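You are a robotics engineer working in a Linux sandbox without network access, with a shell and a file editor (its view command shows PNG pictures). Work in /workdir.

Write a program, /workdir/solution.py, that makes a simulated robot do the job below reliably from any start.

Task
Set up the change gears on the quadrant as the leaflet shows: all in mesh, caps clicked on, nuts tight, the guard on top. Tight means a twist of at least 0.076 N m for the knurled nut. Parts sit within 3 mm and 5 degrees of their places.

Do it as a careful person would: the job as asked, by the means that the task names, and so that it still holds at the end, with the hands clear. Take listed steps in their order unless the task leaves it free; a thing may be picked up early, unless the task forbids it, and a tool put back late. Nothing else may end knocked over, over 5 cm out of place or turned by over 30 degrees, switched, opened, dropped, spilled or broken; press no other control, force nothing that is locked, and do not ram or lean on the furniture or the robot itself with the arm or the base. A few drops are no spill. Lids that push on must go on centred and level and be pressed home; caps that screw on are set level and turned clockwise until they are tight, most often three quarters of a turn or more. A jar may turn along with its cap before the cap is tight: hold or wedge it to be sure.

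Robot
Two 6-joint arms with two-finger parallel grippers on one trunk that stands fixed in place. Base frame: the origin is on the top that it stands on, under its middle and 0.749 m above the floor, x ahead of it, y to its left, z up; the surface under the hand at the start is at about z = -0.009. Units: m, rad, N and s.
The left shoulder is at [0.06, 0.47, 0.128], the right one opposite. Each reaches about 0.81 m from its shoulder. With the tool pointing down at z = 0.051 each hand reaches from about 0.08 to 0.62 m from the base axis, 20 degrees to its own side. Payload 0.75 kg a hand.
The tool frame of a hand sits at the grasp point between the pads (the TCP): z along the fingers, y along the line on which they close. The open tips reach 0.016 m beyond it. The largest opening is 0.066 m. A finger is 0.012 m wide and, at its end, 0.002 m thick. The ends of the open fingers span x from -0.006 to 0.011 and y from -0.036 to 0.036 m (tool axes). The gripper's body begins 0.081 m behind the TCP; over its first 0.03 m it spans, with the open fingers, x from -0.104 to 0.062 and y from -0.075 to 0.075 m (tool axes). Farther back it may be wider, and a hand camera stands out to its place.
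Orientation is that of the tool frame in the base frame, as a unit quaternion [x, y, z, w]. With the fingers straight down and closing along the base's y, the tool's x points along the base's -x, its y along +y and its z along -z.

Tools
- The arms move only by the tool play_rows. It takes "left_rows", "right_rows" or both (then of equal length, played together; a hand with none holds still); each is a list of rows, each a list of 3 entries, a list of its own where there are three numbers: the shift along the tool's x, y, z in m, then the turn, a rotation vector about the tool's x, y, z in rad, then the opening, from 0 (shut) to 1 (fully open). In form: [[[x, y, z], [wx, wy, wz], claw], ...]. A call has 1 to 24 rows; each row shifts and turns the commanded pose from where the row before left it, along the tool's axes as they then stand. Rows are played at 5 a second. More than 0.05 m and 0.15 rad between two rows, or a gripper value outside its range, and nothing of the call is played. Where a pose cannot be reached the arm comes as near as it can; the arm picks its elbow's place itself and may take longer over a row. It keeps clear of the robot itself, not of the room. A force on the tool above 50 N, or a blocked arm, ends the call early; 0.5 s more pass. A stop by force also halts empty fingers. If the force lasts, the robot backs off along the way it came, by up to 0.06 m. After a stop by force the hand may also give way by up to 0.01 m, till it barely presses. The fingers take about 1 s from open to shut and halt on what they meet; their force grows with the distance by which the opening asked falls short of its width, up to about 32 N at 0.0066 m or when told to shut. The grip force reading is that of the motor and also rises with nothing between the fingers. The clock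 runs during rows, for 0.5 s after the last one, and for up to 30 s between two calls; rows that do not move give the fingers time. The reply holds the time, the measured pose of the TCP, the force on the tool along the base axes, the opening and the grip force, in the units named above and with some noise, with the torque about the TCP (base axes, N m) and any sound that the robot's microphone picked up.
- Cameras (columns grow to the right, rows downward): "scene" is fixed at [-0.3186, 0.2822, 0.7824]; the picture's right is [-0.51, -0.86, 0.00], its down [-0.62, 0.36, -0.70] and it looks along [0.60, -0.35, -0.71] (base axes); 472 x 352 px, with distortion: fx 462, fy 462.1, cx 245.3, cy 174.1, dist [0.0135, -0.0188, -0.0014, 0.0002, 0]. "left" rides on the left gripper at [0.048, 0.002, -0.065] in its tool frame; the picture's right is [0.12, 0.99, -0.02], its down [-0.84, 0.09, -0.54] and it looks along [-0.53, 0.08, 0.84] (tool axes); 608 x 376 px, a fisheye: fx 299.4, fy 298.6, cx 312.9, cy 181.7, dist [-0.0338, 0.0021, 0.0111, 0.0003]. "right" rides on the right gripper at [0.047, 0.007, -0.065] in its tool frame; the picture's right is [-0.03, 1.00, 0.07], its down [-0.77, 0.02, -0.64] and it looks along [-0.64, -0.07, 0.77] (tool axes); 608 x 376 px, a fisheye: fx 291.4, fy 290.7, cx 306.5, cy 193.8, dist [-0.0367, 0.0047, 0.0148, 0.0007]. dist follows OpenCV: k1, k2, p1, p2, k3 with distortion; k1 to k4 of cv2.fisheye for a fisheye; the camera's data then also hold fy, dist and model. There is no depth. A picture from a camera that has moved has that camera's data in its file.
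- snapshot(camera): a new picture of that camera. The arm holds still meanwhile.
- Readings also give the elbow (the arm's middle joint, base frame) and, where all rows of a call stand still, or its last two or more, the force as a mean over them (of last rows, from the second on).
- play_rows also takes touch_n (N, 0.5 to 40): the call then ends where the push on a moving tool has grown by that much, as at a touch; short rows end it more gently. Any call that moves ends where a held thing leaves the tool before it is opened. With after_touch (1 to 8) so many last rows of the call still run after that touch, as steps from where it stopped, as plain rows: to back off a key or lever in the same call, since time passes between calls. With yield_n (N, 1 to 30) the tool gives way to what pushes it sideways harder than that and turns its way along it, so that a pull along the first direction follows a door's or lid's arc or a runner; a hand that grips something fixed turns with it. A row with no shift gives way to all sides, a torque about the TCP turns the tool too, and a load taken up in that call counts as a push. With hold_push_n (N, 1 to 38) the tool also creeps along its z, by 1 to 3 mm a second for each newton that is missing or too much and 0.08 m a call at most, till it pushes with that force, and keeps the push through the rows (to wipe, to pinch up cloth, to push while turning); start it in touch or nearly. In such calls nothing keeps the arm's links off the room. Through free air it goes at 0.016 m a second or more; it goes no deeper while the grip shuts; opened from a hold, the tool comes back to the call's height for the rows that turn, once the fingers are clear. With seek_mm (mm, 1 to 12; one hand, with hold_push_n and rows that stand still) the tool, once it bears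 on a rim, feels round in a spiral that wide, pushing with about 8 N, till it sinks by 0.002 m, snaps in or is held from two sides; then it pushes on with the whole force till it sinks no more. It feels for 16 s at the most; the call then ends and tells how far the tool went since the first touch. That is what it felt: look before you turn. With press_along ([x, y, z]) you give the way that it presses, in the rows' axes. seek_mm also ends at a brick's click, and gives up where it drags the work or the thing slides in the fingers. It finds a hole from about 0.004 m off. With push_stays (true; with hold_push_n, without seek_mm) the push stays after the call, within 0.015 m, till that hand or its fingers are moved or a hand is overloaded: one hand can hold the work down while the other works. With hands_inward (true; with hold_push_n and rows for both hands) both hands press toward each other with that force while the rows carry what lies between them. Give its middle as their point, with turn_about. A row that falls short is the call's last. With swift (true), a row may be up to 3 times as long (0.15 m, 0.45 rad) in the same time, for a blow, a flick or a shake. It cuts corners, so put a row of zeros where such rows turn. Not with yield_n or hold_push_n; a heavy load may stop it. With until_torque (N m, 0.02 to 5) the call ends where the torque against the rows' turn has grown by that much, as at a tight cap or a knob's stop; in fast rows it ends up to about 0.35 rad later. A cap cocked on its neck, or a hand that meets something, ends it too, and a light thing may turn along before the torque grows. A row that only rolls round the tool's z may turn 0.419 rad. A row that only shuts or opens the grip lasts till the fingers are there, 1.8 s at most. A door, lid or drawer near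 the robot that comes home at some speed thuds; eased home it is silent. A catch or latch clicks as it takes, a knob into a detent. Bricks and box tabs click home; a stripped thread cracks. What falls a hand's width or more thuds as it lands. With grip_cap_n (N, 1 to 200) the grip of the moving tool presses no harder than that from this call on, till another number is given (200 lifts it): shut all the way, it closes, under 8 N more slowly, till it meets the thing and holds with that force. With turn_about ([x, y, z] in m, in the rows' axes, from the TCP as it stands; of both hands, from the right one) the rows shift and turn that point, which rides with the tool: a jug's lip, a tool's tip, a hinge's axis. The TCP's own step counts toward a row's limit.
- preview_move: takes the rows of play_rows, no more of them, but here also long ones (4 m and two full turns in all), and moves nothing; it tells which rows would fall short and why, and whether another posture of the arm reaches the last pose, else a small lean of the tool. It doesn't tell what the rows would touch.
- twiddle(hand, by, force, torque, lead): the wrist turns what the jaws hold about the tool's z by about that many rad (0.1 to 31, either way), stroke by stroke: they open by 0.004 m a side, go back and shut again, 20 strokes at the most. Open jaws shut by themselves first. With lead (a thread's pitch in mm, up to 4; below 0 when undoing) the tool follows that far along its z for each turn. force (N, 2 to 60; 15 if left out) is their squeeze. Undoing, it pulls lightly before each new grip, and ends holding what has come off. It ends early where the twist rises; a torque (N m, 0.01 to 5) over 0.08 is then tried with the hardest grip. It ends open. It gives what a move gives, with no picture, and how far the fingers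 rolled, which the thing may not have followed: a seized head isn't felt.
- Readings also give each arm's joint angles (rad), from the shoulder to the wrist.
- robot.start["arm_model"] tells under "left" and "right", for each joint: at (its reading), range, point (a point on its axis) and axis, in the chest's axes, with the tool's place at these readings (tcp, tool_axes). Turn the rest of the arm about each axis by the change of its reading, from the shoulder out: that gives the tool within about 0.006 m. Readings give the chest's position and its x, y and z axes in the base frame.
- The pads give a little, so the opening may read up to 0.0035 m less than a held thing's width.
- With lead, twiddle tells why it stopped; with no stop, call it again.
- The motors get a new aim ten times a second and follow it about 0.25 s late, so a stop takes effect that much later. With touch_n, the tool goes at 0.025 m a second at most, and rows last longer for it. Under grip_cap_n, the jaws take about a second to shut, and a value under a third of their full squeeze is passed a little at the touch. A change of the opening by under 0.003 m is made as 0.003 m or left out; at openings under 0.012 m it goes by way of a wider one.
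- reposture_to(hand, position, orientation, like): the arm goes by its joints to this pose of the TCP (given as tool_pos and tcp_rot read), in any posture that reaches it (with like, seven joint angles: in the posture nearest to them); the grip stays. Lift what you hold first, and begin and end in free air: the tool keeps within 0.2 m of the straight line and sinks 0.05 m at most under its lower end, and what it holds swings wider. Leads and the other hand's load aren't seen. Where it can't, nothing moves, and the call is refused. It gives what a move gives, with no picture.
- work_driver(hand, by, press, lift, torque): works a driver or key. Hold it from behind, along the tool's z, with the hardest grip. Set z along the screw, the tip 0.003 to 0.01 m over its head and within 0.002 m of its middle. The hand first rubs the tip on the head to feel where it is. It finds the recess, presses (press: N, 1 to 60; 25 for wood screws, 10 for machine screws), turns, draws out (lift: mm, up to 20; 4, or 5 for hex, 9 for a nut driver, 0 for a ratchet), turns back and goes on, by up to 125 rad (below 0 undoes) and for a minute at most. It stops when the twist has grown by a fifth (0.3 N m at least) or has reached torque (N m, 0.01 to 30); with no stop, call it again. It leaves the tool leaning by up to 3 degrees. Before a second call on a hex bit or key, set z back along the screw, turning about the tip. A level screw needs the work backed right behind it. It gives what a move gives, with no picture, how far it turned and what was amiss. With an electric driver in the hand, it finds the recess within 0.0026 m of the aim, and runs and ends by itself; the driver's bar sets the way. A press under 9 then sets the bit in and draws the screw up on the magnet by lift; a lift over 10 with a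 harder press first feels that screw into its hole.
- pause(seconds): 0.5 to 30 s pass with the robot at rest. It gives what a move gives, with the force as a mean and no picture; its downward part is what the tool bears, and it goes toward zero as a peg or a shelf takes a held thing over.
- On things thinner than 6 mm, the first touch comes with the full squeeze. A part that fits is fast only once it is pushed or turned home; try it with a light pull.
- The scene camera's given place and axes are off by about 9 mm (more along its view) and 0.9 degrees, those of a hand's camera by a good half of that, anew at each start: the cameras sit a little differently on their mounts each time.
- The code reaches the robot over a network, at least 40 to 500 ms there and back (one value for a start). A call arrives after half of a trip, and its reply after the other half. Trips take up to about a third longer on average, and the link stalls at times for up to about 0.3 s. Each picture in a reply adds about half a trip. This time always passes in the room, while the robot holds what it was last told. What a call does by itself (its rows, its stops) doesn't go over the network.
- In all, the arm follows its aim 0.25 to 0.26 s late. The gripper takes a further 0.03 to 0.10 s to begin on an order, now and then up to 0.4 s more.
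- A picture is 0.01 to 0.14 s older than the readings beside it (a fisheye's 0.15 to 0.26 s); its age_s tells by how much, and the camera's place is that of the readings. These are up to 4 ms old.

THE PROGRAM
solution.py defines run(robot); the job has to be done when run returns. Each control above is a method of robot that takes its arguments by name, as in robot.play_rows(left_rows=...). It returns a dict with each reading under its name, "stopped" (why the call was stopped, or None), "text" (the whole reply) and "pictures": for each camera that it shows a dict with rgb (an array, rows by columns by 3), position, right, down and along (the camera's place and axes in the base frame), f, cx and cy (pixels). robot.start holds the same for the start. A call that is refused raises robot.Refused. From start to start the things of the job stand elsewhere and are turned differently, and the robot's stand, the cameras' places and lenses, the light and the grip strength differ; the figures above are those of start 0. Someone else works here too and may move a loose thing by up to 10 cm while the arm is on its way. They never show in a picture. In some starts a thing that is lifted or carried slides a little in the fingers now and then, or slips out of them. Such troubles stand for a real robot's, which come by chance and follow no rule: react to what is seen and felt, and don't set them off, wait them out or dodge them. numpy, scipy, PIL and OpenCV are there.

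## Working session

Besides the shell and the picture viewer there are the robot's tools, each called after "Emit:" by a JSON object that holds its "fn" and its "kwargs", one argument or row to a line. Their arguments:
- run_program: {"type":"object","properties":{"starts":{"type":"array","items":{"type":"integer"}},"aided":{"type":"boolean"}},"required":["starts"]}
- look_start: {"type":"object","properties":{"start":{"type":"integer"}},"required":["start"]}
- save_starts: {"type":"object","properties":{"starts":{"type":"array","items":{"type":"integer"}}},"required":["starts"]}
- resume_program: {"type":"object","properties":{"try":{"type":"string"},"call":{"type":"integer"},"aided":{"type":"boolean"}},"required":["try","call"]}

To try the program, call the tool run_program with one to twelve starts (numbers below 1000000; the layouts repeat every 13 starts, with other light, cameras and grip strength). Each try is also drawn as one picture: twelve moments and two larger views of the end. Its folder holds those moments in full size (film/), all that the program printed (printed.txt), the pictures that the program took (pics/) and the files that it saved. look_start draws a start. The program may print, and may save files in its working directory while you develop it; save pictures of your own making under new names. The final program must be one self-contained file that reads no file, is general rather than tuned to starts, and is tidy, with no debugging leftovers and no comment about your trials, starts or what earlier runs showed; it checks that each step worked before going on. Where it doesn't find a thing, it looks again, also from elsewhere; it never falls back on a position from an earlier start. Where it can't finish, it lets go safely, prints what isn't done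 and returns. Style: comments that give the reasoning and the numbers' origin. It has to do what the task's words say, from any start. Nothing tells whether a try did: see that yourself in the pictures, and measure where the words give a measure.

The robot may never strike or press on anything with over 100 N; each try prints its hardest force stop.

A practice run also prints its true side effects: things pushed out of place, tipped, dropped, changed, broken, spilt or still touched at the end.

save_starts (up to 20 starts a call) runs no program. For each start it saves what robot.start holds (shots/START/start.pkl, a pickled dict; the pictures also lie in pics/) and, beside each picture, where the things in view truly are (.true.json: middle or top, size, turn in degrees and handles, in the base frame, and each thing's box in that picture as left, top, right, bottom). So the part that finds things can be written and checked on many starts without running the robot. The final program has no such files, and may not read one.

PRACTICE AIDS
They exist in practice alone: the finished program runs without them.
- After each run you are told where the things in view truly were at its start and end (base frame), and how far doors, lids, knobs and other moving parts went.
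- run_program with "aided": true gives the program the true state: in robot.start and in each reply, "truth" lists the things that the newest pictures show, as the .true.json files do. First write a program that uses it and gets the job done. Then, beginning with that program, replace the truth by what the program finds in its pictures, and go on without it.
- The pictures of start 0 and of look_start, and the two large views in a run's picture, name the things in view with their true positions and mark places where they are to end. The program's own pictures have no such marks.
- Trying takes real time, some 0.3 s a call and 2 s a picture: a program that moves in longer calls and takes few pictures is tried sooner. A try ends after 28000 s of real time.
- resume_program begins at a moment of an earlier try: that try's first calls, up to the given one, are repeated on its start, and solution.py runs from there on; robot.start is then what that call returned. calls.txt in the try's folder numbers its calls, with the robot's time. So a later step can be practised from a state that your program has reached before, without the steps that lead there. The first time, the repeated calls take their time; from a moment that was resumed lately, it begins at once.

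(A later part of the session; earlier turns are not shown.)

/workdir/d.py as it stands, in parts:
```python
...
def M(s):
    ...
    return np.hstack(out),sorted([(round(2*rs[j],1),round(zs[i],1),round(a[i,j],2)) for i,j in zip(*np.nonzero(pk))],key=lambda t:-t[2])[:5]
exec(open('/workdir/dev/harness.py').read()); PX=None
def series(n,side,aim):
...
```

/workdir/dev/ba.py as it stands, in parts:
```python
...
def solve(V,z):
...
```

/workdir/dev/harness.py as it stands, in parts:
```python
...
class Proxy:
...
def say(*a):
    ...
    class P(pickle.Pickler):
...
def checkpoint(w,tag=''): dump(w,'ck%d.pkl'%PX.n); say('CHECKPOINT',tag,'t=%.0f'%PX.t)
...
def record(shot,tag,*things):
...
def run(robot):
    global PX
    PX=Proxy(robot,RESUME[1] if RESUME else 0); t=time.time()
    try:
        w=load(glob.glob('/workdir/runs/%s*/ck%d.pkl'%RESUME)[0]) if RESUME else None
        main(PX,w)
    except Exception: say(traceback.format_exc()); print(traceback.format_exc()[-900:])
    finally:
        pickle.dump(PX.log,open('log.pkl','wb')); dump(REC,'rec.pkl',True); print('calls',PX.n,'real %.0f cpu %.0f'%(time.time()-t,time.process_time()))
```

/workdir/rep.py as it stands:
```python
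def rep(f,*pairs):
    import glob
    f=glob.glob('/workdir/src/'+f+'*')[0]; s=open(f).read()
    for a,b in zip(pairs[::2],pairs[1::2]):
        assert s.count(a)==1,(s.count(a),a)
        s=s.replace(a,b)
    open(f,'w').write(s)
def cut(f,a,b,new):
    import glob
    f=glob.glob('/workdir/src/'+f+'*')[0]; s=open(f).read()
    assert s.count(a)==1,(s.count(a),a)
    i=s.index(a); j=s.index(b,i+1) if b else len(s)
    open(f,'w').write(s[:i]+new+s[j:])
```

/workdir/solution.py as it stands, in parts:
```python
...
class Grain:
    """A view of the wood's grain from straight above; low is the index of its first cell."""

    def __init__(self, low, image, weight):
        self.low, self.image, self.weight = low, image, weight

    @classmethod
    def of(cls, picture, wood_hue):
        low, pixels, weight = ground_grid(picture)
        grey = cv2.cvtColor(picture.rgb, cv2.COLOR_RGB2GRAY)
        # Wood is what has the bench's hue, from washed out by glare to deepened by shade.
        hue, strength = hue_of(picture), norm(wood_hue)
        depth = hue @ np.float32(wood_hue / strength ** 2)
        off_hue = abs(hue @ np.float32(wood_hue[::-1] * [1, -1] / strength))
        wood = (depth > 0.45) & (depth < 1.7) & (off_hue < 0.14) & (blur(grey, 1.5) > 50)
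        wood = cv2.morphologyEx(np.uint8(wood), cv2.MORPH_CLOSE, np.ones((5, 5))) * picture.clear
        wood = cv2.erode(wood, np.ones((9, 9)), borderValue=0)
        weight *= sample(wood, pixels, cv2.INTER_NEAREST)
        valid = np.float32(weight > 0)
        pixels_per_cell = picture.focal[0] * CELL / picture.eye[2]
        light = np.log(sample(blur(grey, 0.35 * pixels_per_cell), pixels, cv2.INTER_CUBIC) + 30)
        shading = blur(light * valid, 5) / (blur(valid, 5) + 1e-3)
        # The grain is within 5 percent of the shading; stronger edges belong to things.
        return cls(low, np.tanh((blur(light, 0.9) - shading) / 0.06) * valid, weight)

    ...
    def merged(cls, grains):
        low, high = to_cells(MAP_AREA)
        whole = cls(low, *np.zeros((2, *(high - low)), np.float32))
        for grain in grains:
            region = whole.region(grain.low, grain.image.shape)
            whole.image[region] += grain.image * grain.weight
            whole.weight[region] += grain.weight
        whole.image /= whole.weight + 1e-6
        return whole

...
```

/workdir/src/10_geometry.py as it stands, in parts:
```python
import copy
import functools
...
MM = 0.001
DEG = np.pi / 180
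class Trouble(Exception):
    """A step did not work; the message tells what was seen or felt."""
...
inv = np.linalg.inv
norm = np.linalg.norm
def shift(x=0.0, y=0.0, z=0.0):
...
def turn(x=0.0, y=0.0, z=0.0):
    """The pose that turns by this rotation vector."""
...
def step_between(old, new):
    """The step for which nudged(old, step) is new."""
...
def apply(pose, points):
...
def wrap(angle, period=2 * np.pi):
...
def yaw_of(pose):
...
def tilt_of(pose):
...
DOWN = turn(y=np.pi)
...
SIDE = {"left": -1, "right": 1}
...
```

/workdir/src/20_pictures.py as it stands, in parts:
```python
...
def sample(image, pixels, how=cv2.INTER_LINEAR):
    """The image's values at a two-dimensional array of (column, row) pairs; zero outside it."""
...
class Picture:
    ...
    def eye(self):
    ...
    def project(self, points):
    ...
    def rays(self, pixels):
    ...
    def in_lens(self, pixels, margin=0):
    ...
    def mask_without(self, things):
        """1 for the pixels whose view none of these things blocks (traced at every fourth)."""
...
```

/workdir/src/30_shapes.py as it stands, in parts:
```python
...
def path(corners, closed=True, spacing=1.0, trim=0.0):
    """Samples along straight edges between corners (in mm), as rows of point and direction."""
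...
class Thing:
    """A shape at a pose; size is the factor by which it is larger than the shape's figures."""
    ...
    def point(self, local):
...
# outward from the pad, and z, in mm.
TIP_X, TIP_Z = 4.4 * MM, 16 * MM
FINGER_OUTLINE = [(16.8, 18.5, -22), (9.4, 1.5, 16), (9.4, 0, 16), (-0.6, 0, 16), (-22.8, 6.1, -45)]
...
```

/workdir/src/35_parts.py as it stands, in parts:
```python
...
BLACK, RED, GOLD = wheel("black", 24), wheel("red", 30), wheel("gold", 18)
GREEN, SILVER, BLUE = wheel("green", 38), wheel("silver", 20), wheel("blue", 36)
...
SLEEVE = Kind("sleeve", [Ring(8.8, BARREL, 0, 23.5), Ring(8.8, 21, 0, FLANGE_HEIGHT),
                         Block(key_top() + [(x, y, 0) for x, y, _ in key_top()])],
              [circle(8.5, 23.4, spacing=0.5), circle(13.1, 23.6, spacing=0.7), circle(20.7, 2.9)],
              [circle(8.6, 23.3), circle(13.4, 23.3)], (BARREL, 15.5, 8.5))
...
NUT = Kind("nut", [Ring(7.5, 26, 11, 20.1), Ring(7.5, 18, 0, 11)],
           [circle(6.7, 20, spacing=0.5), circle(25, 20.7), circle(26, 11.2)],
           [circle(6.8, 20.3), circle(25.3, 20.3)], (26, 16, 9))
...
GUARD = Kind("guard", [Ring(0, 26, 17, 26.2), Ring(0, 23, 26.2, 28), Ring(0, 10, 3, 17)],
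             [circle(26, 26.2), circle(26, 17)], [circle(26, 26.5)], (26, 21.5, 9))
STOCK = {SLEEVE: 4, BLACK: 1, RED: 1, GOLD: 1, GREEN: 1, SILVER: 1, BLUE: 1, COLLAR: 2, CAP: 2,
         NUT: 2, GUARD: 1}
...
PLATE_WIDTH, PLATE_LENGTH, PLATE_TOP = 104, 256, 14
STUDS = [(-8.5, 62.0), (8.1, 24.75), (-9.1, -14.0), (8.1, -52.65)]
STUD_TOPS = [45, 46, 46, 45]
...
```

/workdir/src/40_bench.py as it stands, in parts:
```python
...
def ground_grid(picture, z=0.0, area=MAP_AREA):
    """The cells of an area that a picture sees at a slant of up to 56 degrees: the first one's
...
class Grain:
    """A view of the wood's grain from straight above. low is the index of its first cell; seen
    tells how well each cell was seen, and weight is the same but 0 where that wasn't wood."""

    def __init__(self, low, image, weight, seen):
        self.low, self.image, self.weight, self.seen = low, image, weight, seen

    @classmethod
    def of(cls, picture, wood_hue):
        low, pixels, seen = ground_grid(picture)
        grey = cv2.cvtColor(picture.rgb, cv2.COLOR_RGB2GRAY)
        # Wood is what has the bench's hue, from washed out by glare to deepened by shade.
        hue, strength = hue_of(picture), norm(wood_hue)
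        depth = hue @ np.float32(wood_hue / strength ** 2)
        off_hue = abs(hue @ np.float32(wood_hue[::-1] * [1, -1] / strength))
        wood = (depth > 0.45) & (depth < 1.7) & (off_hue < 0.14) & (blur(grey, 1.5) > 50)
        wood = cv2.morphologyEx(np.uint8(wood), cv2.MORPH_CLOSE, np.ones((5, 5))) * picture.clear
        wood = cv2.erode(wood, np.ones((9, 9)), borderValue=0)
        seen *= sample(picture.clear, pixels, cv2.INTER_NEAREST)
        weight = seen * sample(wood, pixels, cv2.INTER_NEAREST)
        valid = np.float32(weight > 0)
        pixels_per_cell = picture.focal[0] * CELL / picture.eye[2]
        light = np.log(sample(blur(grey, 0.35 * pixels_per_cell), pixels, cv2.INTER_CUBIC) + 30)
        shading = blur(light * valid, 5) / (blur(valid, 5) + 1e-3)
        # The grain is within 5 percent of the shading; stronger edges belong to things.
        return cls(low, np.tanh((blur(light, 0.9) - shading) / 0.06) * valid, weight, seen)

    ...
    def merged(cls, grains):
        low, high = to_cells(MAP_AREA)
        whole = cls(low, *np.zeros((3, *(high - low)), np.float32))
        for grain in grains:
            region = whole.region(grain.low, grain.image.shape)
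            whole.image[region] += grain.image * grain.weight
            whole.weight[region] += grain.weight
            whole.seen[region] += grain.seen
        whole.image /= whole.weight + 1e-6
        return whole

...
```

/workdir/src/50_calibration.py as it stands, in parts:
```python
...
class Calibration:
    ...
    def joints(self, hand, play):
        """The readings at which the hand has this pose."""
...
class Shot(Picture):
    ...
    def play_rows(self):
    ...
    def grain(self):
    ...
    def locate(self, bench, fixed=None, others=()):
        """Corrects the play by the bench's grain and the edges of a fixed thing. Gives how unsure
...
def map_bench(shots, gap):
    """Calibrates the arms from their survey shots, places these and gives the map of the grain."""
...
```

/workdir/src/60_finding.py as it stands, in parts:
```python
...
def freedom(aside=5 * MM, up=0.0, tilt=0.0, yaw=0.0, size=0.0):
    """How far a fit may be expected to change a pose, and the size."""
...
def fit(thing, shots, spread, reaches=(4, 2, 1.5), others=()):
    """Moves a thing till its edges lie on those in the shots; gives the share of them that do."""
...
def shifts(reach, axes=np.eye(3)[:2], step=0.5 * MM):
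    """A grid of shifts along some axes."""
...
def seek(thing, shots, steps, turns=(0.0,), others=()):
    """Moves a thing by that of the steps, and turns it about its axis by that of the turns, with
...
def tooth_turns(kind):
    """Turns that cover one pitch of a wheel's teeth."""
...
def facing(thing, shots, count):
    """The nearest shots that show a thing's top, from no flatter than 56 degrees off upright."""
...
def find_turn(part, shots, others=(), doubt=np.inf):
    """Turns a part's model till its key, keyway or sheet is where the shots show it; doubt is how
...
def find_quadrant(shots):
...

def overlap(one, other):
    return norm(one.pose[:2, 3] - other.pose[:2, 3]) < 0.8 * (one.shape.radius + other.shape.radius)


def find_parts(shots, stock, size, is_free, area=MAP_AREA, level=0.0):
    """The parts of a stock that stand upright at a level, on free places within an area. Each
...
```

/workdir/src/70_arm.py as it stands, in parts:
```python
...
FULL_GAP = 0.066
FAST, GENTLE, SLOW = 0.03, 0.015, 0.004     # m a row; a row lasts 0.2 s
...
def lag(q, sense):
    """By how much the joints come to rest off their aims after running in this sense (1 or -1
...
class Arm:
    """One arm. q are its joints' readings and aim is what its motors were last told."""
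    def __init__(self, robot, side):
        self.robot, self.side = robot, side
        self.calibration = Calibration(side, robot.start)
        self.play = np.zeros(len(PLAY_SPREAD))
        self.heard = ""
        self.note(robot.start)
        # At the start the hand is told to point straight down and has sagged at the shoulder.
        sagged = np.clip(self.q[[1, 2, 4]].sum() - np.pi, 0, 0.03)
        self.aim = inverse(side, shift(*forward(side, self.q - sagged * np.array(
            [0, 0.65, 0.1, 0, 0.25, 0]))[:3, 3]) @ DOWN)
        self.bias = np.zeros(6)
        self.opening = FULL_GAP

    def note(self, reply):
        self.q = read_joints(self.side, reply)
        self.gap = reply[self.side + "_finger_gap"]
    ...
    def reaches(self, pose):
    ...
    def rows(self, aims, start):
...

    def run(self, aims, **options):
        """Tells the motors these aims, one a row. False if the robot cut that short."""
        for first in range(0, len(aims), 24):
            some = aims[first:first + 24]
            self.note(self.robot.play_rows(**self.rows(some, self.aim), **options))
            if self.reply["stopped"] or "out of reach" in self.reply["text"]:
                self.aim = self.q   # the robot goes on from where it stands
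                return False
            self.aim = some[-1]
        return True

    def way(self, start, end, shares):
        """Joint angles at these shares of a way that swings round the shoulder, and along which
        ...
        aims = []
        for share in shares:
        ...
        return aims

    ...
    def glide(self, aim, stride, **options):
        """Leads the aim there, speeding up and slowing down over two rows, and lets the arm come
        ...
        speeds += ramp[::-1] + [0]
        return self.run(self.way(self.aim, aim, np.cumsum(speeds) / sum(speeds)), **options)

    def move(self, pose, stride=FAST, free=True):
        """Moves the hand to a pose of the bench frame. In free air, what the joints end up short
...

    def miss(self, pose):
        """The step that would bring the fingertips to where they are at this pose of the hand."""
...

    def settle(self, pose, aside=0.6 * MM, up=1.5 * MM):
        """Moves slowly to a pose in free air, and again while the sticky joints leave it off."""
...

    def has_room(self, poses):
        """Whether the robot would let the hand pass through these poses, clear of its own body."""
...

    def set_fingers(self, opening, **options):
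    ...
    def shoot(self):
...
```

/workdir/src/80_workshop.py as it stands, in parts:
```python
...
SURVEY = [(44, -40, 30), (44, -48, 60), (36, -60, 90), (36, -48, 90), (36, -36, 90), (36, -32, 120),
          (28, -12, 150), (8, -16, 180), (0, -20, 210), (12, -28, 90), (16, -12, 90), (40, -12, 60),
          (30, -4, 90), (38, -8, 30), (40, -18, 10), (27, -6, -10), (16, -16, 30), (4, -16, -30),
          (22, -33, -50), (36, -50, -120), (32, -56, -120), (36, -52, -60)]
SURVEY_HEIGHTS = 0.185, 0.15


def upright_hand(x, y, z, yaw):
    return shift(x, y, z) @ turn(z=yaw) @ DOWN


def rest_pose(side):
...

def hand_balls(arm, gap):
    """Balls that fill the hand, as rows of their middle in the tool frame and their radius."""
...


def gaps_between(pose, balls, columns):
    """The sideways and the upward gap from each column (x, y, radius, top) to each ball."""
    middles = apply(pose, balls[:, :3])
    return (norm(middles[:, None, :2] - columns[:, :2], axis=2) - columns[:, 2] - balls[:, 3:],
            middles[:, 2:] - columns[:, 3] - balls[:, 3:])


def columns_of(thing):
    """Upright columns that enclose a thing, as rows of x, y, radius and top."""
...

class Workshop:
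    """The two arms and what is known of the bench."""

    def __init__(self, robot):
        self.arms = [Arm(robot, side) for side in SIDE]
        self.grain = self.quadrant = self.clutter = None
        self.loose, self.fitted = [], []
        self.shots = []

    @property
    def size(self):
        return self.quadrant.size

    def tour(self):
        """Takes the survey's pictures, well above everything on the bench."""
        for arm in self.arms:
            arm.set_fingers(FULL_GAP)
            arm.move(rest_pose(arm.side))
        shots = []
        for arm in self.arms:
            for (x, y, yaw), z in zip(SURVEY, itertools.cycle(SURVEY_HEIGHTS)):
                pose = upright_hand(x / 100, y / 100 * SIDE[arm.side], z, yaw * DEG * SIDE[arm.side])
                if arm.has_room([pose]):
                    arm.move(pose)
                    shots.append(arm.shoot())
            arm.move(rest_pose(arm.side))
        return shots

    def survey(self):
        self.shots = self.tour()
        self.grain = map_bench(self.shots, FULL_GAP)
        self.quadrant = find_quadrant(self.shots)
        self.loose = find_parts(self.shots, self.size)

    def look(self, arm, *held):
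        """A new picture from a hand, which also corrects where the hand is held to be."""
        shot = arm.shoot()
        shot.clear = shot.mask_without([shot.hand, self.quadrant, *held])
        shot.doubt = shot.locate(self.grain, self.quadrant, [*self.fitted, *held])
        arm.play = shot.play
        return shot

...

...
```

View /workdir/v/a.png

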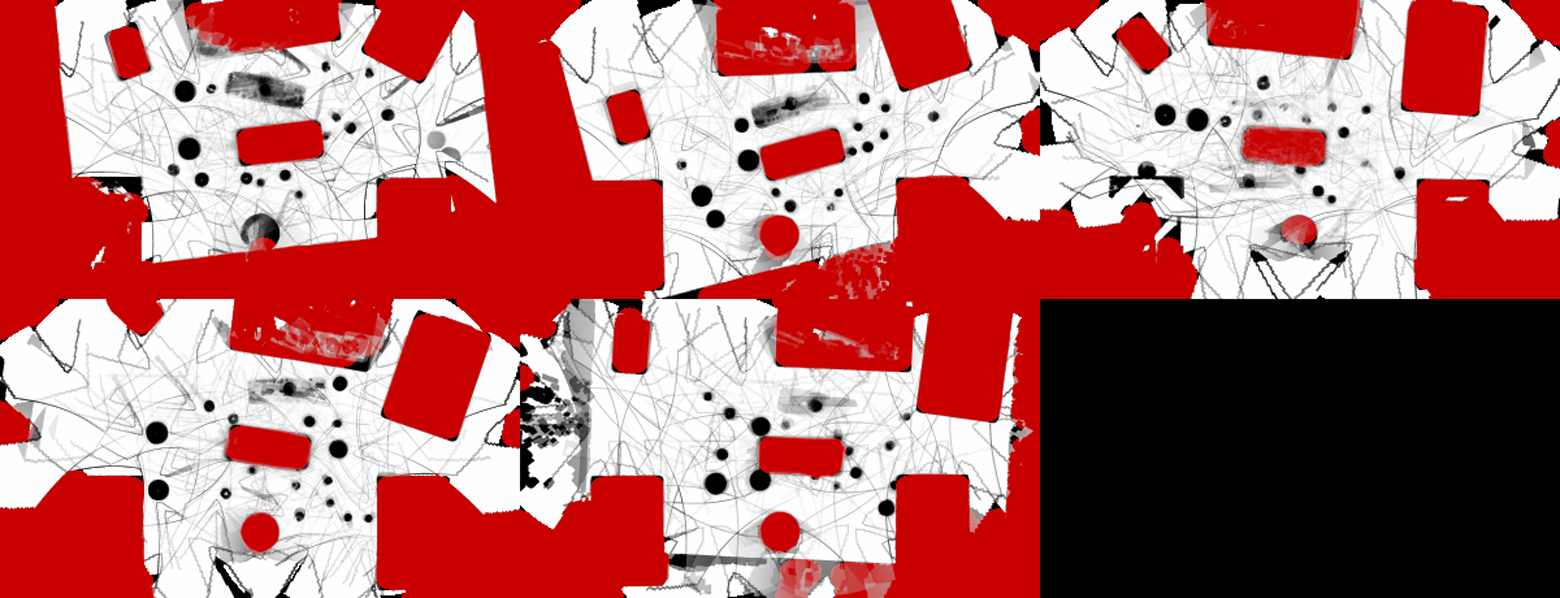

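```bash
cd /workdir && cat > /tmp/r.py <<'E'
import sys; sys.path.insert(0,'/workdir')
from rep import *
rep('40','''    """A view of the wood's grain from straight above. low is the index of its first cell; seen
    tells how well each cell was seen, and weight is the same but 0 where that wasn't wood."""

    def __init__(self, low, image, weight, seen):
        self.low, self.image, self.weight, self.seen = low, image, weight, seen
''','''    """A view of the wood's grain from straight above; low is the index of its first cell."""

    def __init__(self, low, image, weight):
        self.low, self.image, self.weight = low, image, weight
''','low, pixels, seen = ground_grid(picture)\n','low, pixels, weight = ground_grid(picture)\n',
'''        seen *= sample(picture.clear, pixels, cv2.INTER_NEAREST)
        weight = seen * sample(wood, pixels, cv2.INTER_NEAREST)
''','''        weight *= sample(wood, pixels, cv2.INTER_NEAREST)
''','* valid, weight, seen)','* valid, weight)','np.zeros((3, *(high','np.zeros((2, *(high',
'''            whole.seen[region] += grain.seen
''','')
rep('60','def overlap(one','''def find_leaflet(shots):
    """Points all over the leaflet, which leans on a stand behind the work. The shots show only
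    its lower part, so a plane is fitted to features that pairs of them share there."""
    ahead = np.array([0.6, 0.0, 0.05])
    shots = [shot for shot in shots if shot.eye[0] > 0.2 and shot.in_lens(shot.project(ahead))]
    features = [(shot, *cv2.SIFT_create(800).detectAndCompute(shot.rgb, shot.clear)) for shot in shots]
    points = []
    for (one, spots, looks), (other, other_spots, other_looks) in itertools.combinations(features, 2):
        for best, second in cv2.BFMatcher().knnMatch(looks, other_looks, k=2):
            if best.distance < 0.7 * second.distance:
                ray = one.rays(np.array(spots[best.queryIdx].pt))
                other_ray = other.rays(np.array(other_spots[best.trainIdx].pt))
                across = np.cross(ray, other_ray)
                if norm(across) > 0.2:
                    depth, _, gap = np.linalg.solve(np.c_[ray, other_ray, across], other.eye - one.eye)
                    points += [one.eye + depth * ray] * int(abs(gap) < 1.5 * MM)
    points = np.array([p for p in points if 0.45 < p[0] < 0.8 and p[2] > 0.03])
    for tolerance in (0.03, 0.01, 0.003):
        if len(points) < 50:
            raise Trouble("the leaflet isn't to be seen")
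        terms = np.c_[points[:, 1:], np.ones(len(points))]
        plane = np.linalg.lstsq(terms, points[:, 0], rcond=None)[0]
        points = points[abs(terms @ plane - points[:, 0]) < tolerance]
    right, left = np.percentile(points[:, 1], (1, 99)) + [-0.04, 0.04]
    return np.array([(plane @ (y, z, 1), y, z) for y in np.linspace(right, left, 20)
                     for z in np.arange(0, 0.32, 0.02)])


def overlap(one''')
cut('70','    def move(self','    def miss(','''    def move(self, pose, stride=FAST):
        """Moves the hand to a pose of the bench frame, or as near as what it touches lets it."""
        goal = self.joints(pose)
        self.glide(goal - lag(goal, np.clip((goal - self.q) / 0.012, -1, 1)) + self.bias, stride)

    def fly(self, pose, stride=FAST):
        """A move in free air. What the joints end up short is made up for in the next moves."""
        self.move(pose, stride)
        self.bias = np.clip(self.bias + 0.5 * (self.joints(pose) - self.q), -0.04, 0.04)

''')
cut('70','    def settle(','    def has_room','''    def settle(self, pose, aside=0.6 * MM, up=1.5 * MM, tries=7):
        """Moves slowly to a pose, and again while the sticky joints leave the hand off it."""
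        bias = self.bias
        for count in range(tries):
            self.fly(pose, SLOW)
            miss = self.miss(pose)
            if norm(miss[:2]) < aside and abs(miss[2]) < up and norm(miss[3:]) < 0.8 * DEG:
                break
            if count and norm(miss[:3]) > 5 * MM:
                self.bias = bias
                raise Trouble(f"the {self.side} hand stays {norm(miss[:3]) / MM:.0f} mm off its aim")
        say('  settle',count,miss*1000) #DEV

    def stir(self, pose, axis, radius, swing):
        """Leads the hand twice round a pose, and rocks it about the z axis of another pose. That
        frees the joints, and a part that bears on a rim drops in when it passes its place."""
        aims = []
        for row in range(1, 17):
            strength, phase = min(1, row / 3, max(0, 15 - row) / 4), row * np.pi / 3
            goal = self.joints(shift(*strength * radius * np.array([np.cos(phase), np.sin(phase)]))
                               @ axis @ turn(z=strength * swing * np.sin(0.6 * phase))
                               @ inv(axis) @ pose)
            aims.append(goal - lag(goal, 0) + self.bias)
        self.run(aims)

''')
cut('70','    def run(self','    def way(','''    def run(self, aims, **options):
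        """Tells the motors these aims, one a row."""
        for first in range(0, len(aims), 24):
            some = aims[first:first + 24]
            self.note(self.robot.play_rows(**self.rows(some, self.aim), **options))
            if self.reply["stopped"] or "out of reach" in self.reply["text"]:
                self.aim, self.bias = self.q, np.zeros(6)   # the robot goes on from where it stands
                raise Trouble(f"the {self.side} arm halted: {self.reply['stopped'] or 'out of reach'}")
            self.aim = some[-1]

''')
rep('70','        return self.run(self.way(','        self.run(self.way(','''        self.opening = FULL_GAP

''','''        self.opening = FULL_GAP
        self.load = self.grip = None    # the part in the hand, and its pose in the tool frame

''')
cut('80','def hand_balls','def gaps_between','''def hub_pose(side):
    """A pose in the open, where the hand can roll right round."""
    return upright_hand(0.27, -0.24 * SIDE[side], 0.15, 0.0)


def hand_balls(arm, gap):
    """Balls that fill the hand, as rows of their middle in the tool frame and their radius. The
    fingers are given by points on their faces, which taper as in FINGER_OUTLINE."""
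    finger = [(x, out, 16 - up, 0) for up in (0, 3, 6, 10, 14, 18, 23, 28, 34, 40, 47, 54, 62)
              for x in np.linspace(-1.2 - 0.36 * up, 10 + 0.2 * up, 5) for out in (0, 2 + 0.44 * up)]
    balls = [(x, sense * (gap / 2 / MM + out), z, radius)
             for x, out, z, radius in finger for sense in (1, -1)]
    balls += [(x, y, -101, 20) for x in (-88, -55, -20, 12, 45) for y in (-58, -20, 20, 58)]
    return np.vstack([np.array(balls) * MM, [*arm.calibration.mount[:3, 3], 24 * MM]])


''')
rep('80','''SURVEY_HEIGHTS = 0.185, 0.15
''','''SURVEY_HEIGHTS = 0.185, 0.15
# The robot's own post and its foot, the arms' feet and the plates under these, as columns.
OWN_COLUMNS = ([(0, 0, 0.035, 1), (0, 0, 0.058, 0.09)] + [(0.06, y, 0.085, 0.2) for y in (-0.47, 0.47)]
               + [(x, sense * y, 0.014, 0.015) for x in np.linspace(-0.1, 0.148, 17)
                  for y in np.linspace(0.372, 0.572, 14) for sense in (1, -1)])
''')
cut('80','class Workshop',None,'''class Workshop:
    """The two arms and what is known of the bench."""

    def __init__(self, robot):
        self.arms = [Arm(robot, side) for side in SIDE]
        self.busy = None                    # the arm that is away from its rest
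        self.loose, self.fitted = [], []
        self.shots = self.grain = self.quadrant = self.fixtures = None

    @property
    def size(self):
        return self.quadrant.size

    def tour(self):
        """Takes the survey's pictures, well above everything on the bench."""
        for arm in self.arms:
            arm.set_fingers(FULL_GAP)
            arm.fly(rest_pose(arm.side))
        shots = []
        for arm in self.arms:
            for (x, y, yaw), z in zip(SURVEY, itertools.cycle(SURVEY_HEIGHTS)):
                pose = upright_hand(x / 100, y / 100 * SIDE[arm.side], z, yaw * DEG * SIDE[arm.side])
                if arm.has_room([pose]):
                    arm.fly(pose)
                    shots.append(arm.shoot())
            arm.fly(rest_pose(arm.side))
        return shots

    def survey(self):
        self.shots = self.tour()
        self.grain = map_bench(self.shots, FULL_GAP)
        self.interpret()

    def interpret(self):
        self.quadrant = find_quadrant(self.shots)
        self.fixtures = np.vstack([OWN_COLUMNS, columns_of(self.quadrant),
                                   [(x + 0.02, y, 0.02, z + 0.01) for x, y, z in find_leaflet(self.shots)]])
        self.loose = find_parts(self.shots, STOCK, self.size, self.is_free)

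    def is_free(self, place):
        return np.all(norm(self.fixtures[:, :2] - place, axis=1) > self.fixtures[:, 2])

    def look(self, arm):
        """A new picture from a hand, which also corrects where the hand is held to be."""
        shot, held = arm.shoot(), [arm.load] if arm.load else []
        if arm.load:
            arm.load.pose = shot.hand.pose @ arm.grip
        shot.clear = shot.mask_without([shot.hand, self.quadrant, *held])
        shot.doubt = shot.locate(self.grain, self.quadrant, [*self.fitted, *held])
        shot.clear = shot.mask_without([shot.hand])
        arm.play = shot.play
        if arm.load:
            arm.load.pose = shot.hand.pose @ arm.grip
        return shot

    def columns(self, but=None):
        return np.vstack([self.fixtures] + [columns_of(part) for part in self.loose + self.fitted
                                            if part is not but])

    def route(self, arm, start, end):
        """The stations of a way up, across and down that clears everything by 15 mm."""
        balls = hand_balls(arm, max(arm.gap, arm.opening))
        if arm.load:
            load = columns_of(Thing(arm.load.shape, np.eye(4), self.size))
            balls = np.vstack([balls, np.c_[apply(arm.grip, load[:, :3]), load[:, 2]]])
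        level = [shift(z=max(start[2, 3], end[2, 3]) - pose[2, 3]) @ pose for pose in (start, end)]
        columns, rise = self.columns(arm.load), 0.0
        for q in arm.way(*map(arm.joints, level), np.linspace(0, 1, 50)):
            aside, up = gaps_between(arm.calibration.hand(q, arm.play), balls, columns)
            # Tall things are passed by closely if need be; low ones are given a wide berth.
            rise = max(rise, 15 * MM - up[aside < np.where(up < -0.1, 0, 12 * MM)].min(initial=1))
        first, second = (shift(z=rise) @ pose for pose in level)
        return ([first] * int(first[2, 3] > start[2, 3] + 3 * MM) + [second]
                + [end] * int(second[2, 3] > end[2, 3] + 0.1 * MM))

    def travel(self, arm, pose):
        """Brings a hand to a pose in free air, once the other is out of the way."""
        if self.busy is not arm:
            self.park()
        self.busy = arm
        stations = self.route(arm, arm.pose, pose)
        if max(station[2, 3] for station in stations) > 0.22:
            hub = arm.joints(hub_pose(arm.side))[:5]
            before, after = (arm.calibration.hand(np.r_[hub, q[5]], arm.play)
                             for q in (arm.q, arm.joints(pose)))
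            stations = [shift(z=min(0, 0.22 - station[2, 3])) @ station for station in
                        self.route(arm, arm.pose, before) + [after] + self.route(arm, after, pose)]
        for station in stations:
            arm.fly(station)

    def park(self):
        if self.busy:
            self.travel(self.busy, rest_pose(self.busy.side))
        self.busy = None
''')
rep('80','''    """The sideways and the upward gap from each column (x, y, radius, top) to each ball."""
    middles = apply(pose, balls[:, :3])
''','''    """The sideways and the upward gap from each nearby column (x, y, radius, top) to each ball."""
    middles = apply(pose, balls[:, :3])
    columns = columns[norm(columns[:, :2] - pose[:2, 3], axis=1) - columns[:, 2] < 0.2]
''')
E
python /tmp/r.py; cat > src/85_plans.py <<'E'


# ------------------------------------------------------------------------------------------------
# Choosing a hand and a grip
# ------------------------------------------------------------------------------------------------

FINGER_ROOM = 4 * MM                        # between a part and each open finger
LEANS = np.array([0, 12, -12, 24, -24]) * DEG
RELAY_COST = 4                              # costs count in units of a hand that leans 12 degrees

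# hand is the hand's pose in the part's frame, and seat the pose in which the part is to be left.
Plan = collections.namedtuple("Plan", "cost arm hand seat")


def opening_for(part):
    return min(FULL_GAP, part.shape.width * part.size + 2 * FINGER_ROOM)


def hands_round(part, lean):
    """Poses of a hand that holds a part, all round it. On a wheel each pad faces a gap, so that
    it bears on two teeth; a nut is held on the wrist's axis, about which it will be turned."""
    kind = part.shape
    count = kind.teeth or 36
    # A leaning fingertip's corner dips by half the tip's width.
    hand = (shift(z=kind.waist * part.size + 4 * MM * abs(lean)) @ DOWN @ turn(y=lean)
            @ shift(x=0 if kind is NUT else -PAD_X, z=kind.bite - TIP_Z))
    return [turn(z=(k + 0.5) * 2 * np.pi / count - np.pi / 2) @ hand for k in range(count)]


def stance_cost(arm, pose, balls, columns):
    """How awkward a pose is for a hand, by its room and by how stretched or rolled the arm is."""
    if not arm.reaches(pose):
        return np.inf
    q = arm.joints(pose)
    room = np.maximum(*gaps_between(pose, balls, columns)).min(initial=1) / MM
    return (0.2 * max(0, 8 - room) + 2 * max(0, 2.5 - room) + 3 * max(0, 1 - q[2])
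            + 0.2 * q[5] ** 2)


def plans_for(shop, part, seat, ways):
    """All ways to take a part to a seat in one go, the best first. The part may end there turned
    by any multiple of a whole turn divided by ways; with 0, by any angle."""
    columns, plans = shop.columns(part), []
    for arm, lean in itertools.product(shop.arms, LEANS):
        hands, balls = hands_round(part, lean), hand_balls(arm, opening_for(part))
        take, put = (np.array([stance_cost(arm, pose @ hand, balls, columns) for hand in hands])
                     for pose in (part.pose, seat))
        count = len(hands)
        for i, hand in enumerate(hands):
            j = min(range(i, i + count, count // (ways or count)), key=lambda j: put[j % count])
            cost = take[i] + put[j % count] + (lean / LEANS[1]) ** 2
            if part.shape is SLEEVE:
                # The key must lie between the pads, and it is best seen on the camera's side.
                cost += np.inf if abs(hand[0, 1]) > 0.6 else 0.5 * (hand[0, 0] < 0) + abs(hand[0, 1])
            if cost < np.inf:
                plans.append(Plan(cost, arm, hand, seat @ turn(z=(j - i) * 2 * np.pi / count)))
    return sorted(plans, key=lambda plan: plan.cost)
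E
sed -i 's/^import copy$/import collections\nimport copy/' src/10_*; sed -i 's/^TIP_X, TIP_Z = 4.4 \* MM, 16 \* MM/PAD_X, TIP_Z = 4 * MM, 16 * MM/' src/30_*; grep -n TIP_X src/*
cat > /tmp/a.py <<'E'
exec(open('d.py').read())
for s in (2,0,1,5,9):
    w=load('runs/008_start2/ck138.pkl')
    if s!=2:
        cal,w.shots,G=M(s)
        for a in w.arms: a.calibration=cal[a.side]
    t=time.time(); w.interpret(); print(s,len(w.loose),time.time()-t,w.fixtures[-320],w.fixtures[-16])
    for p in w.loose:
        k={BLACK:0,RED:1,GOLD:2,GREEN:3,SILVER:1,BLUE:2}.get(p.shape,3)
        seat=w.quadrant.pose@shift(*np.r_[STUDS[k],17]*MM) if p.shape is not GUARD else w.quadrant.pose@shift(z=.064)
        t=time.time(); P=plans_for(w,p,seat,2 if p.shape is GUARD else 0)
        print('  %s %s %.2f'%(p.shape.name[:6],p.pose[:2,3],p.clarity),P and '%s %.1f %d'%(P[0].arm.side[0],P[0].cost,round(180-tilt_of(P[0].hand)/DEG)),end=';')
    print(time.time()-t)
E
python /tmp/a.py
```

```text
2 17 14.375476837158203 [ 0.51 -0.42  0.02  0.01] [0.53 0.04 0.02 0.01]
  silver [0.37 0.15] 0.87 l 0.5 0;  sleeve [ 0.25 -0.21] 0.78 r 1.4 0;  red wh [0.33 0.06] 0.78 l 0.5 0;  sleeve [ 0.29 -0.18] 0.75 r 2.0 0;  guard [ 0.39 -0.11] 0.75 r 0.0 0;  cap [0.42 0.22] 0.75 l 2.3 12;  collar [0.24 0.18] 0.74 l 2.4 12;  collar [ 0.18 -0.23] 0.74 r 0.4 0;  green  [0.15 0.2 ] 0.74 l 2.4 12;  blue w [0.16 0.06] 0.73 r 0.5 0;  cap [ 0.15 -0.35] 0.72 r 5.1 12;  sleeve [ 0.17 -0.11] 0.71 r 1.9 0;  nut [ 0.33 -0.02] 0.70 r 0.0 0;  sleeve [ 0.36 -0.39] 0.70 r 0.7 0;  gold w [ 0.14 -0.17] 0.66 r 0.4 0;  nut [ 0.27 -0.34] 0.64 r 0.0 0;  black  [ 0.08 -0.33] 0.55 r 1.5 12;0.4258382320404053
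0 17 15.967363595962524 [ 0.62 -0.26  0.02  0.01] [0.54 0.23 0.02 0.01]
  cap [ 0.12 -0.12] 0.86 r 0.4 0;  cap [0.16 0.  ] 0.80 r 0.4 0;  blue w [0.44 0.23] 0.80 l 1.5 12;  green  [0.26 0.22] 0.79 l 2.9 12;  silver [0.19 0.26] 0.78 l 0.7 0;  sleeve [ 0.51 -0.2 ] 0.78 r 0.9 0;  nut [ 0.37 -0.39] 0.76 r 0.0 0;  collar [0.45 0.15] 0.74 l 2.9 12;  collar [ 0.18 -0.08] 0.73 r 0.5 0;  sleeve [ 0.49 -0.34] 0.73 r 0.3 0;  nut [ 0.32 -0.28] 0.72 r 0.0 0;  sleeve [ 0.3 -0.2] 0.71 r 2.5 0;  sleeve [ 0.36 -0.24] 0.71 r 0.7 0;  black  [0.17 0.18] 0.68 l 0.5 0;  guard [ 0.44 -0.02] 0.68 r 1.0 12;  gold w [0.17 0.04] 0.67 r 0.5 0;  red wh [ 0.29 -0.54] 0.57 r 0.5 0;0.40959787368774414
1 16 14.854117155075073 [ 0.52 -0.25  0.02  0.01] [0.5  0.18 0.02 0.01]
  cap [ 0.13 -0.18] 0.85 r 0.4 0;  cap [0.13 0.01] 0.79 r 0.4 0;  nut [ 0.36 -0.48] 0.78 r 0.0 0;  blue w [0.11 0.24] 0.77 l 1.5 12;  sleeve [ 0.39 -0.32] 0.77 r 1.2 0;  sleeve [ 0.3  -0.32] 0.76 r 1.2 0;  sleeve [ 0.25 -0.22] 0.75 r 0.6 0;  green  [0.23 0.1 ] 0.75 r 2.2 12;  guard [ 0.39 -0.03] 0.74 r 0.2 0;  collar [ 0.41 -0.26] 0.73 r 0.4 0;  red wh [0.05 0.2 ] 0.71 l 0.6 0;  collar [ 0.27 -0.27] 0.71 r 0.4 0;  silver [ 0.08 -0.03] 0.69 r 6.3 24;  sleeve [ 0.33 -0.24] 0.68 r 0.6 0;  nut [ 0.08 -0.16] 0.67 r 0.0 0;  black  [0.33 0.12] 0.67 l 0.4 0;0.3975710868835449
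5 17 15.936553001403809 [ 0.55 -0.17  0.02  0.01] [0.6  0.29 0.02 0.01]
  cap [ 0.11 -0.1 ] 0.79 r 0.4 0;  gold w [0.35 0.23] 0.78 l 0.5 0;  green  [0.35 0.31] 0.78 l 0.5 0;  red wh [0.19 0.47] 0.76 l 4.6 24;  blue w [0.36 0.41] 0.74 l 0.5 0;  silver [0.36 0.13] 0.74 l 0.5 0;  black  [0.46 0.11] 0.73 l 0.5 0;  sleeve [0.39 0.05] 0.72 l 0.9 0;  guard [0.15 0.16] 0.72 l 0.0 0;  nut [ 0.18 -0.31] 0.71 r 0.0 0;  collar [ 0.13 -0.06] 0.70 r 0.5 0;  sleeve [ 0.35 -0.02] 0.69 r 1.0 0;  collar [ 0.31 -0.14] 0.68 r 0.5 0;  sleeve [ 0.38 -0.1 ] 0.68 r 0.4 0;  cap [ 0.38 -0.21] 0.67 r 0.4 0;  nut [ 0.2 -0. ] 0.55 l 0.3 0;  sleeve [ 0.22 -0.2 ] 0.52 r 0.4 0;0.43645811080932617
9 17 14.570494174957275 [ 0.51 -0.32  0.02  0.01] [0.59 0.11 0.02 0.01]
  gold w [0.35 0.08] 0.79 l 1.2 0;  green  [0.3  0.32] 0.77 l 1.5 12;  cap [0.19 0.02] 0.75 r 0.9 0;  blue w [0.13 0.32] 0.75 l 0.5 0;  cap [ 0.09 -0.22] 0.75 r 0.5 0;  collar [0.39 0.16] 0.69 l 1.5 12;  red wh [ 0.26 -0.24] 0.67 r 0.5 0;  collar [ 0.34 -0.15] 0.65 r 0.5 0;  sleeve [ 0.05 -0.27] 0.64 r 1.0 0;  guard [ 0.44 -0.08] 0.64 r 0.0 0;  sleeve [ 0.34 -0.24] 0.63 r 0.4 0;  sleeve [ 0.04 -0.33] 0.60 r 5.3 24;  silver [0.12 0.11] 0.60 l 0.5 0;  sleeve [ 0.16 -0.21] 0.59 r 0.8 0;  black  [ 0.46 -0.25] 0.57 r 0.6 0;  nut [ 0.05 -0.12] 0.53 r 0.1 0;  nut [ 0.15 -0.11] 0.51 r 0.0 0;0.5181572437286377
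```

```bash
cd /workdir && cat > src/90_handling.py <<'E'


# ------------------------------------------------------------------------------------------------
# Taking a part, keeping track of it in the hand, and letting it go
# ------------------------------------------------------------------------------------------------

def raised(pose, height):
    return shift(z=height) @ pose


def examine(shop, arm, part):
    """Looks closely at a loose part and corrects its pose."""
    shot, others = shop.look(arm), [shop.quadrant, *shop.loose]
    seek(part, [shot], shifts(2 * MM), tooth_turns(part.shape), others)
    clarity = fit(part, [shot], freedom(yaw=0.1 * bool(part.shape.teeth)), others=others)
    record(shot,'ex',part); say('examine',part.shape.name,clarity,shot.doubt*1000) #DEV
    if clarity < 0.38:
        raise Trouble(f"the {part.shape.name} is not where it was")
    return shot


def take(shop, part, plan):
    arm, kind = plan.arm, part.shape
    clear = kind.height - kind.waist + kind.bite + 5 * MM
    arm.opening = opening_for(part)
    arm.fly(raised(part.pose @ plan.hand, clear + 5 * MM), GENTLE)
    examine(shop, arm, part)
    arm.settle(raised(part.pose @ plan.hand, clear), 1.2 * MM, 3 * MM)
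    arm.settle(part.pose @ plan.hand, 1.0 * MM, 1.2 * MM)
    examine(shop, arm, part)
    grip = inv(arm.pose) @ part.pose
    say('open',arm.opening*1000,arm.gap*1000) #DEV
    arm.set_fingers(0.0)
    say('shut',kind.width*part.size*1000,arm.gap*1000) #DEV
    # The pads have centred the part between them.
    arm.load, arm.grip = part, shift(y=-grip[1, 3]) @ grip
    shop.loose.remove(part)
    arm.fly(raised(arm.pose, 30 * MM), GENTLE)
    check_grip(shop, arm)


def check_grip(shop, arm):
    shot, part = shop.look(arm), arm.load
    clarity = fit(part, [shot], freedom(1 * MM, 0.5 * MM, 0.03, 0.03 * bool(part.shape.teeth)),
                  others=shop.fitted)
    record(shot,'held',part); say('held',clarity,step_between(arm.grip,inv(arm.pose)@part.pose)*1000) #DEV
    arm.grip = inv(arm.pose) @ part.pose
E
cat > /tmp/lib.py <<'E'
def stt(arm): return 'gap %.1f F'%(arm.gap*1000),np.array(arm.reply.get(arm.side+'_mean force',arm.reply[arm.side+'_wrist_force']))
def seat_of(w,k,z): return shift(*w.quadrant.point(np.r_[STUDS[k],PLATE_TOP+z]*MM))
def fetch(w,part,seat,ways):
    for plan in plans_for(w,part,seat,ways)[:40]:
        if plan.arm.has_room([raised(part.pose@plan.hand,.08),part.pose@plan.hand]): break
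    say('PLAN',part.shape.name,plan.arm.side,plan.cost,'lean',180-tilt_of(plan.hand)/DEG,'yaw',yaw_of(plan.seat@plan.hand@DOWN)/DEG)
    plan.arm.opening=FULL_GAP; w.travel(plan.arm,raised(part.pose@plan.hand,.04)); x=examine(w,plan.arm,part)
    y=yaw_of(part.pose); m=find_turn(part,[x]+facing(part,w.shots,5)); say('turn',m,wrap(yaw_of(part.pose)-y)/DEG)
    take(w,part,plan); return plan
def over(w,arm,seat,top):
    w.travel(arm,raised(seat,top+.015)@inv(arm.grip)); check_grip(w,arm); arm.settle(raised(seat,top+.003)@inv(arm.grip))
def down(arm,seat,level,lead,stirs):
    def err(): e=step_between(seat,arm.pose@arm.grip); return e
    goal=raised(seat,level-lead)@inv(arm.grip)
    arm.move(goal,SLOW); say(' down',level*1000,err()*1000,*stt(arm))
    for r,s in stirs:
        if err()[2]<level: return True
        arm.stir(goal,seat,r*MM,s*DEG); say('  stir',r,s,err()*1000,*stt(arm))
    return err()[2]<level
def leave(w,arm,seat):
    part=arm.load; check_grip(w,arm); part.pose=seat@turn(z=yaw_of(part.pose)-yaw_of(seat))
    arm.move(arm.pose,SLOW); arm.set_fingers(opening_for(part)); arm.load=None; w.fitted.append(part); say('opened',step_between(seat,arm.pose@arm.grip)*1000)
    arm.fly(raised(arm.pose,.03),GENTLE); x=w.look(arm); p=part.pose; seek(part,[x],shifts(0),tooth_turns(part.shape),w.fitted)
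    a=fit(part,[x],freedom(.0003,.003,0,.1*bool(part.shape.teeth)),others=w.fitted); m=find_turn(part,[x],w.fitted,.3) if part.shape is SLEEVE else 0
    say('left',a,m,step_between(p,part.pose)*1000); record(x,'left',part); part.pose[:3,3]=p[:3,3]; checkpoint(w)
E
cat /tmp/lib.py > /tmp/e.py; cat >> /tmp/e.py <<'E'
def main(robot,w):
    w.busy=None
    for a in w.arms: a.load=a.grip=None
    w.interpret()
    for k,part in enumerate([p for p in w.loose if p.shape is SLEEVE]):
        plan=fetch(w,part,seat_of(w,k,0),0); arm=plan.arm; top=(STUD_TOPS[k]-PLATE_TOP)*MM*w.size
        over(w,arm,plan.seat,top)
        assert down(arm,plan.seat,top-.003,.006,[(2,0),(3,0),(4,0)])
        assert down(arm,plan.seat,.001,.004,[(1,3),(2,3)])
        leave(w,arm,plan.seat)
E
./mk /tmp/e.py 008 138
```

```text
(no output)
```

Emit:
{"fn": "resume_program", "kwargs": {
  "try": "008_start2",
  "call": 138
}}

```text
start 2: the program ran to its end; ended at 232 s after 27 calls; force stops 0; side effects: train sleeve3 is still touched; picture: runs/011_start2/film.png
truly, at the start (base frame, m): black change wheel middle [0.071, -0.326, 0.003], turned -129.0 degrees; red change wheel middle [0.321, 0.058, 0.003], turned 14.0 degrees; gold change wheel middle [0.134, -0.174, 0.003], turned 159.0 degrees; green change wheel middle [0.146, 0.197, 0.003], turned -137.0 degrees; silver change wheel middle [0.36, 0.154, 0.003], turned -8.0 degrees; blue change wheel middle [0.156, 0.063, 0.003], turned 175.0 degrees; keyed sleeve middle [0.352, -0.39, 0.01], turned -90.0 degrees; keyed sleeve middle [0.168, -0.111, 0.01], turned 18.0 degrees; keyed sleeve middle [0.287, -0.177, 0.01], turned 153.0 degrees; keyed sleeve middle [0.247, -0.212, 0.01], turned 177.0 degrees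; spacing collar middle [0.236, 0.176, 0.003], turned -100.0 degrees; spacing collar middle [0.178, -0.234, 0.003], turned -103.0 degrees; gear guard middle [0.383, -0.113, 0.012], turned -101.0 degrees; knurled nut middle [0.264, -0.339, 0.009], turned 170.0 degrees; retaining cap middle [0.413, 0.221, 0.004], turned 120.0 degrees; knurled nut middle [0.328, -0.017, 0.009], turned -94.0 degrees
truly, at the end (base frame, m): black change wheel middle [0.071, -0.326, 0.003], turned -129.0 degrees; red change wheel middle [0.321, 0.058, 0.003], turned 14.0 degrees; gold change wheel middle [0.134, -0.174, 0.003], turned 159.0 degrees; green change wheel middle [0.146, 0.197, 0.003], turned -137.0 degrees; silver change wheel middle [0.36, 0.154, 0.003], turned -8.0 degrees; blue change wheel middle [0.156, 0.063, 0.003], turned 175.0 degrees; keyed sleeve middle [0.352, -0.39, 0.01], turned -90.0 degrees; keyed sleeve middle [0.168, -0.111, 0.01], turned 18.0 degrees; keyed sleeve middle [0.227, -0.002, 0.024], turned -125.0 degrees; spacing collar middle [0.236, 0.176, 0.003], turned -100.0 degrees; spacing collar middle [0.178, -0.234, 0.003], turned -103.0 degrees; gear guard middle [0.383, -0.113, 0.012], turned -101.0 degrees; knurled nut middle [0.264, -0.339, 0.009], turned 170.0 degrees; retaining cap middle [0.413, 0.221, 0.004], turned 120.0 degrees; knurled nut middle [0.328, -0.017, 0.009], turned -94.0 degrees; retaining cap middle [0.141, -0.351, 0.004], turned -65.0 degrees
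Traceback (most recent call last):
  File "solution.py", line 1569, in run
    main(PX,w)
    ~~~~^^^^^^
  File "solution.py", line 1607, in main
    assert down(arm,plan.seat,.001,.004,[(1,3),(2,3)])
           ~~~~^^^^^^^^^^^^^^^^^^^^^^^^^^^^^^^^^^^^^^^
AssertionError

calls 165 real 58 cpu 17
```

```bash
cd /workdir && ./tr 11
```

```text
139 PLAN sleeve right 1.43 lean 0.0 yaw 75.0
142 examine sleeve 0.7 0.08
142 turn 0.34 -2.0
144 examine sleeve 0.67 0.08
146 settle 1 [0.85 -0.74 0.64 -3.31 -0.82 1.37]
148 settle 1 [0.61 -0.3 0. 0.75 0.58 -6.87]
149 examine sleeve 0.64 0.08
149 open 21.48 21.4
150 shut 13.48 12.2
152 held 0.52 [-0.19 0.38 0.16 -19.76 -4.45 -0.01]
156 held 0.43 [0.15 -0.31 -0.27 14.16 -28.71 0.59]
161 settle 4 [0.21 -0.04 1.27 1.6 0.07 -3.07]
162 down 27.06 [-0.34 -0.38 22.24 2.31 -3.73 -1.99] gap 12.2 F [-1.6 -2.7 2.6]
163 down 1.0 [-0.08 -0. 2.62 4.78 -3.67 -2.12] gap 12.2 F [0.9 2.9 14.3]
164 stir 1 3 [-0.01 0.29 2.3 7.5 -2.79 7.11] gap 12.2 F [0.1 -1.2 4.6]
165 stir 2 3 [-0.18 0.09 2.64 9.09 -5.53 5.85] gap 12.2 F [-0.8 -1. 1.6]
165 Traceback (most recent call last):
 File "solution.py", line 1569, in run
 main(PX,w)
 ~~~~^^^^^^
 File "solution.py", line 1607, in main
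 assert down(arm,plan.seat,.001,.004,[(1,3),(2,3)])
 ~~~~^^^^^^^^^^^^^^^^^^^^^^^^^^^^^^^^^^^^^^^
AssertionError
```

```bash
cd /workdir && cat > /tmp/r.py <<'E'
import sys; sys.path.insert(0,'/workdir')
from rep import *
cut('90','def check_grip',None,'''def check_grip(shop, arm):
    """Looks how the part sits in the hand. It may have slid between the pads, or pivoted."""
    shot, part = shop.look(arm), arm.load
    pads = arm.pose @ shift(PAD_X, 0, TIP_Z - part.shape.bite)
    spread = freedom(1 * MM, 0.5 * MM, 0.02, 0.05 * bool(part.shape.teeth))
    before = part.pose
    fits = [(fit(part, [shot], spread, others=shop.fitted), part.pose)]
    for pivot in np.arange(-15, 16, 5) * DEG:
        part.pose = pads @ turn(y=pivot) @ inv(pads) @ before
        seek(part, [shot], shifts(7 * MM, pads[:3, [0, 2]].T), tooth_turns(part.shape)[1::2], shop.fitted)
        # A slide has to explain the picture clearly better than none.
        fits.append((0.88 * fit(part, [shot], spread, (2, 1.5), shop.fitted), part.pose))
    clarity, part.pose = max(fits, key=lambda pair: pair[0])
    record(shot,'held',part); say('held',np.array([f[0] for f in fits]),step_between(arm.grip,inv(arm.pose)@part.pose)*1000) #DEV
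    arm.grip = inv(arm.pose) @ part.pose
''')
s=open('dev/harness.py').read()
s=s.replace("    except Exception: say(traceback.format_exc()); print(traceback.format_exc()[-900:])","    except Exception:\n        say(traceback.format_exc()[-700:]); print(traceback.format_exc()[-200:])\n        if w: checkpoint(w)")
open('dev/harness.py','w').write(s)
s=open('/tmp/lib.py').read()
s=s.replace("""        if err()[2]<level: return True
""","""        if err()[2]<level: return True
        p=arm.pose; check_grip(W,arm); say('  seen',err()*1000,'hand',step_between(p,arm.pose)*1000); goal=raised(seat,level-lead)@inv(arm.grip)
        if err()[2]<level: return True
""")
open('/tmp/lib.py','w').write(s)
E
python /tmp/r.py
cat /tmp/lib.py > /tmp/e.py; cat >> /tmp/e.py <<'E'
def main(robot,w):
    global W; W=w
    w.busy=None
    for a in w.arms: a.load=a.grip=None
    w.interpret()
    for k,part in enumerate([p for p in w.loose if p.shape is SLEEVE]):
        plan=fetch(w,part,seat_of(w,k,0),0); arm=plan.arm; top=(STUD_TOPS[k]-PLATE_TOP)*MM*w.size
        over(w,arm,plan.seat,top)
        assert down(arm,plan.seat,top-.003,.006,[(2,0),(3,0),(4,0)])
        down(arm,plan.seat,.001,.004,[(1,3)])
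        leave(w,arm,plan.seat)
E
./mk /tmp/e.py 008 138
```

```text
(no output)
```

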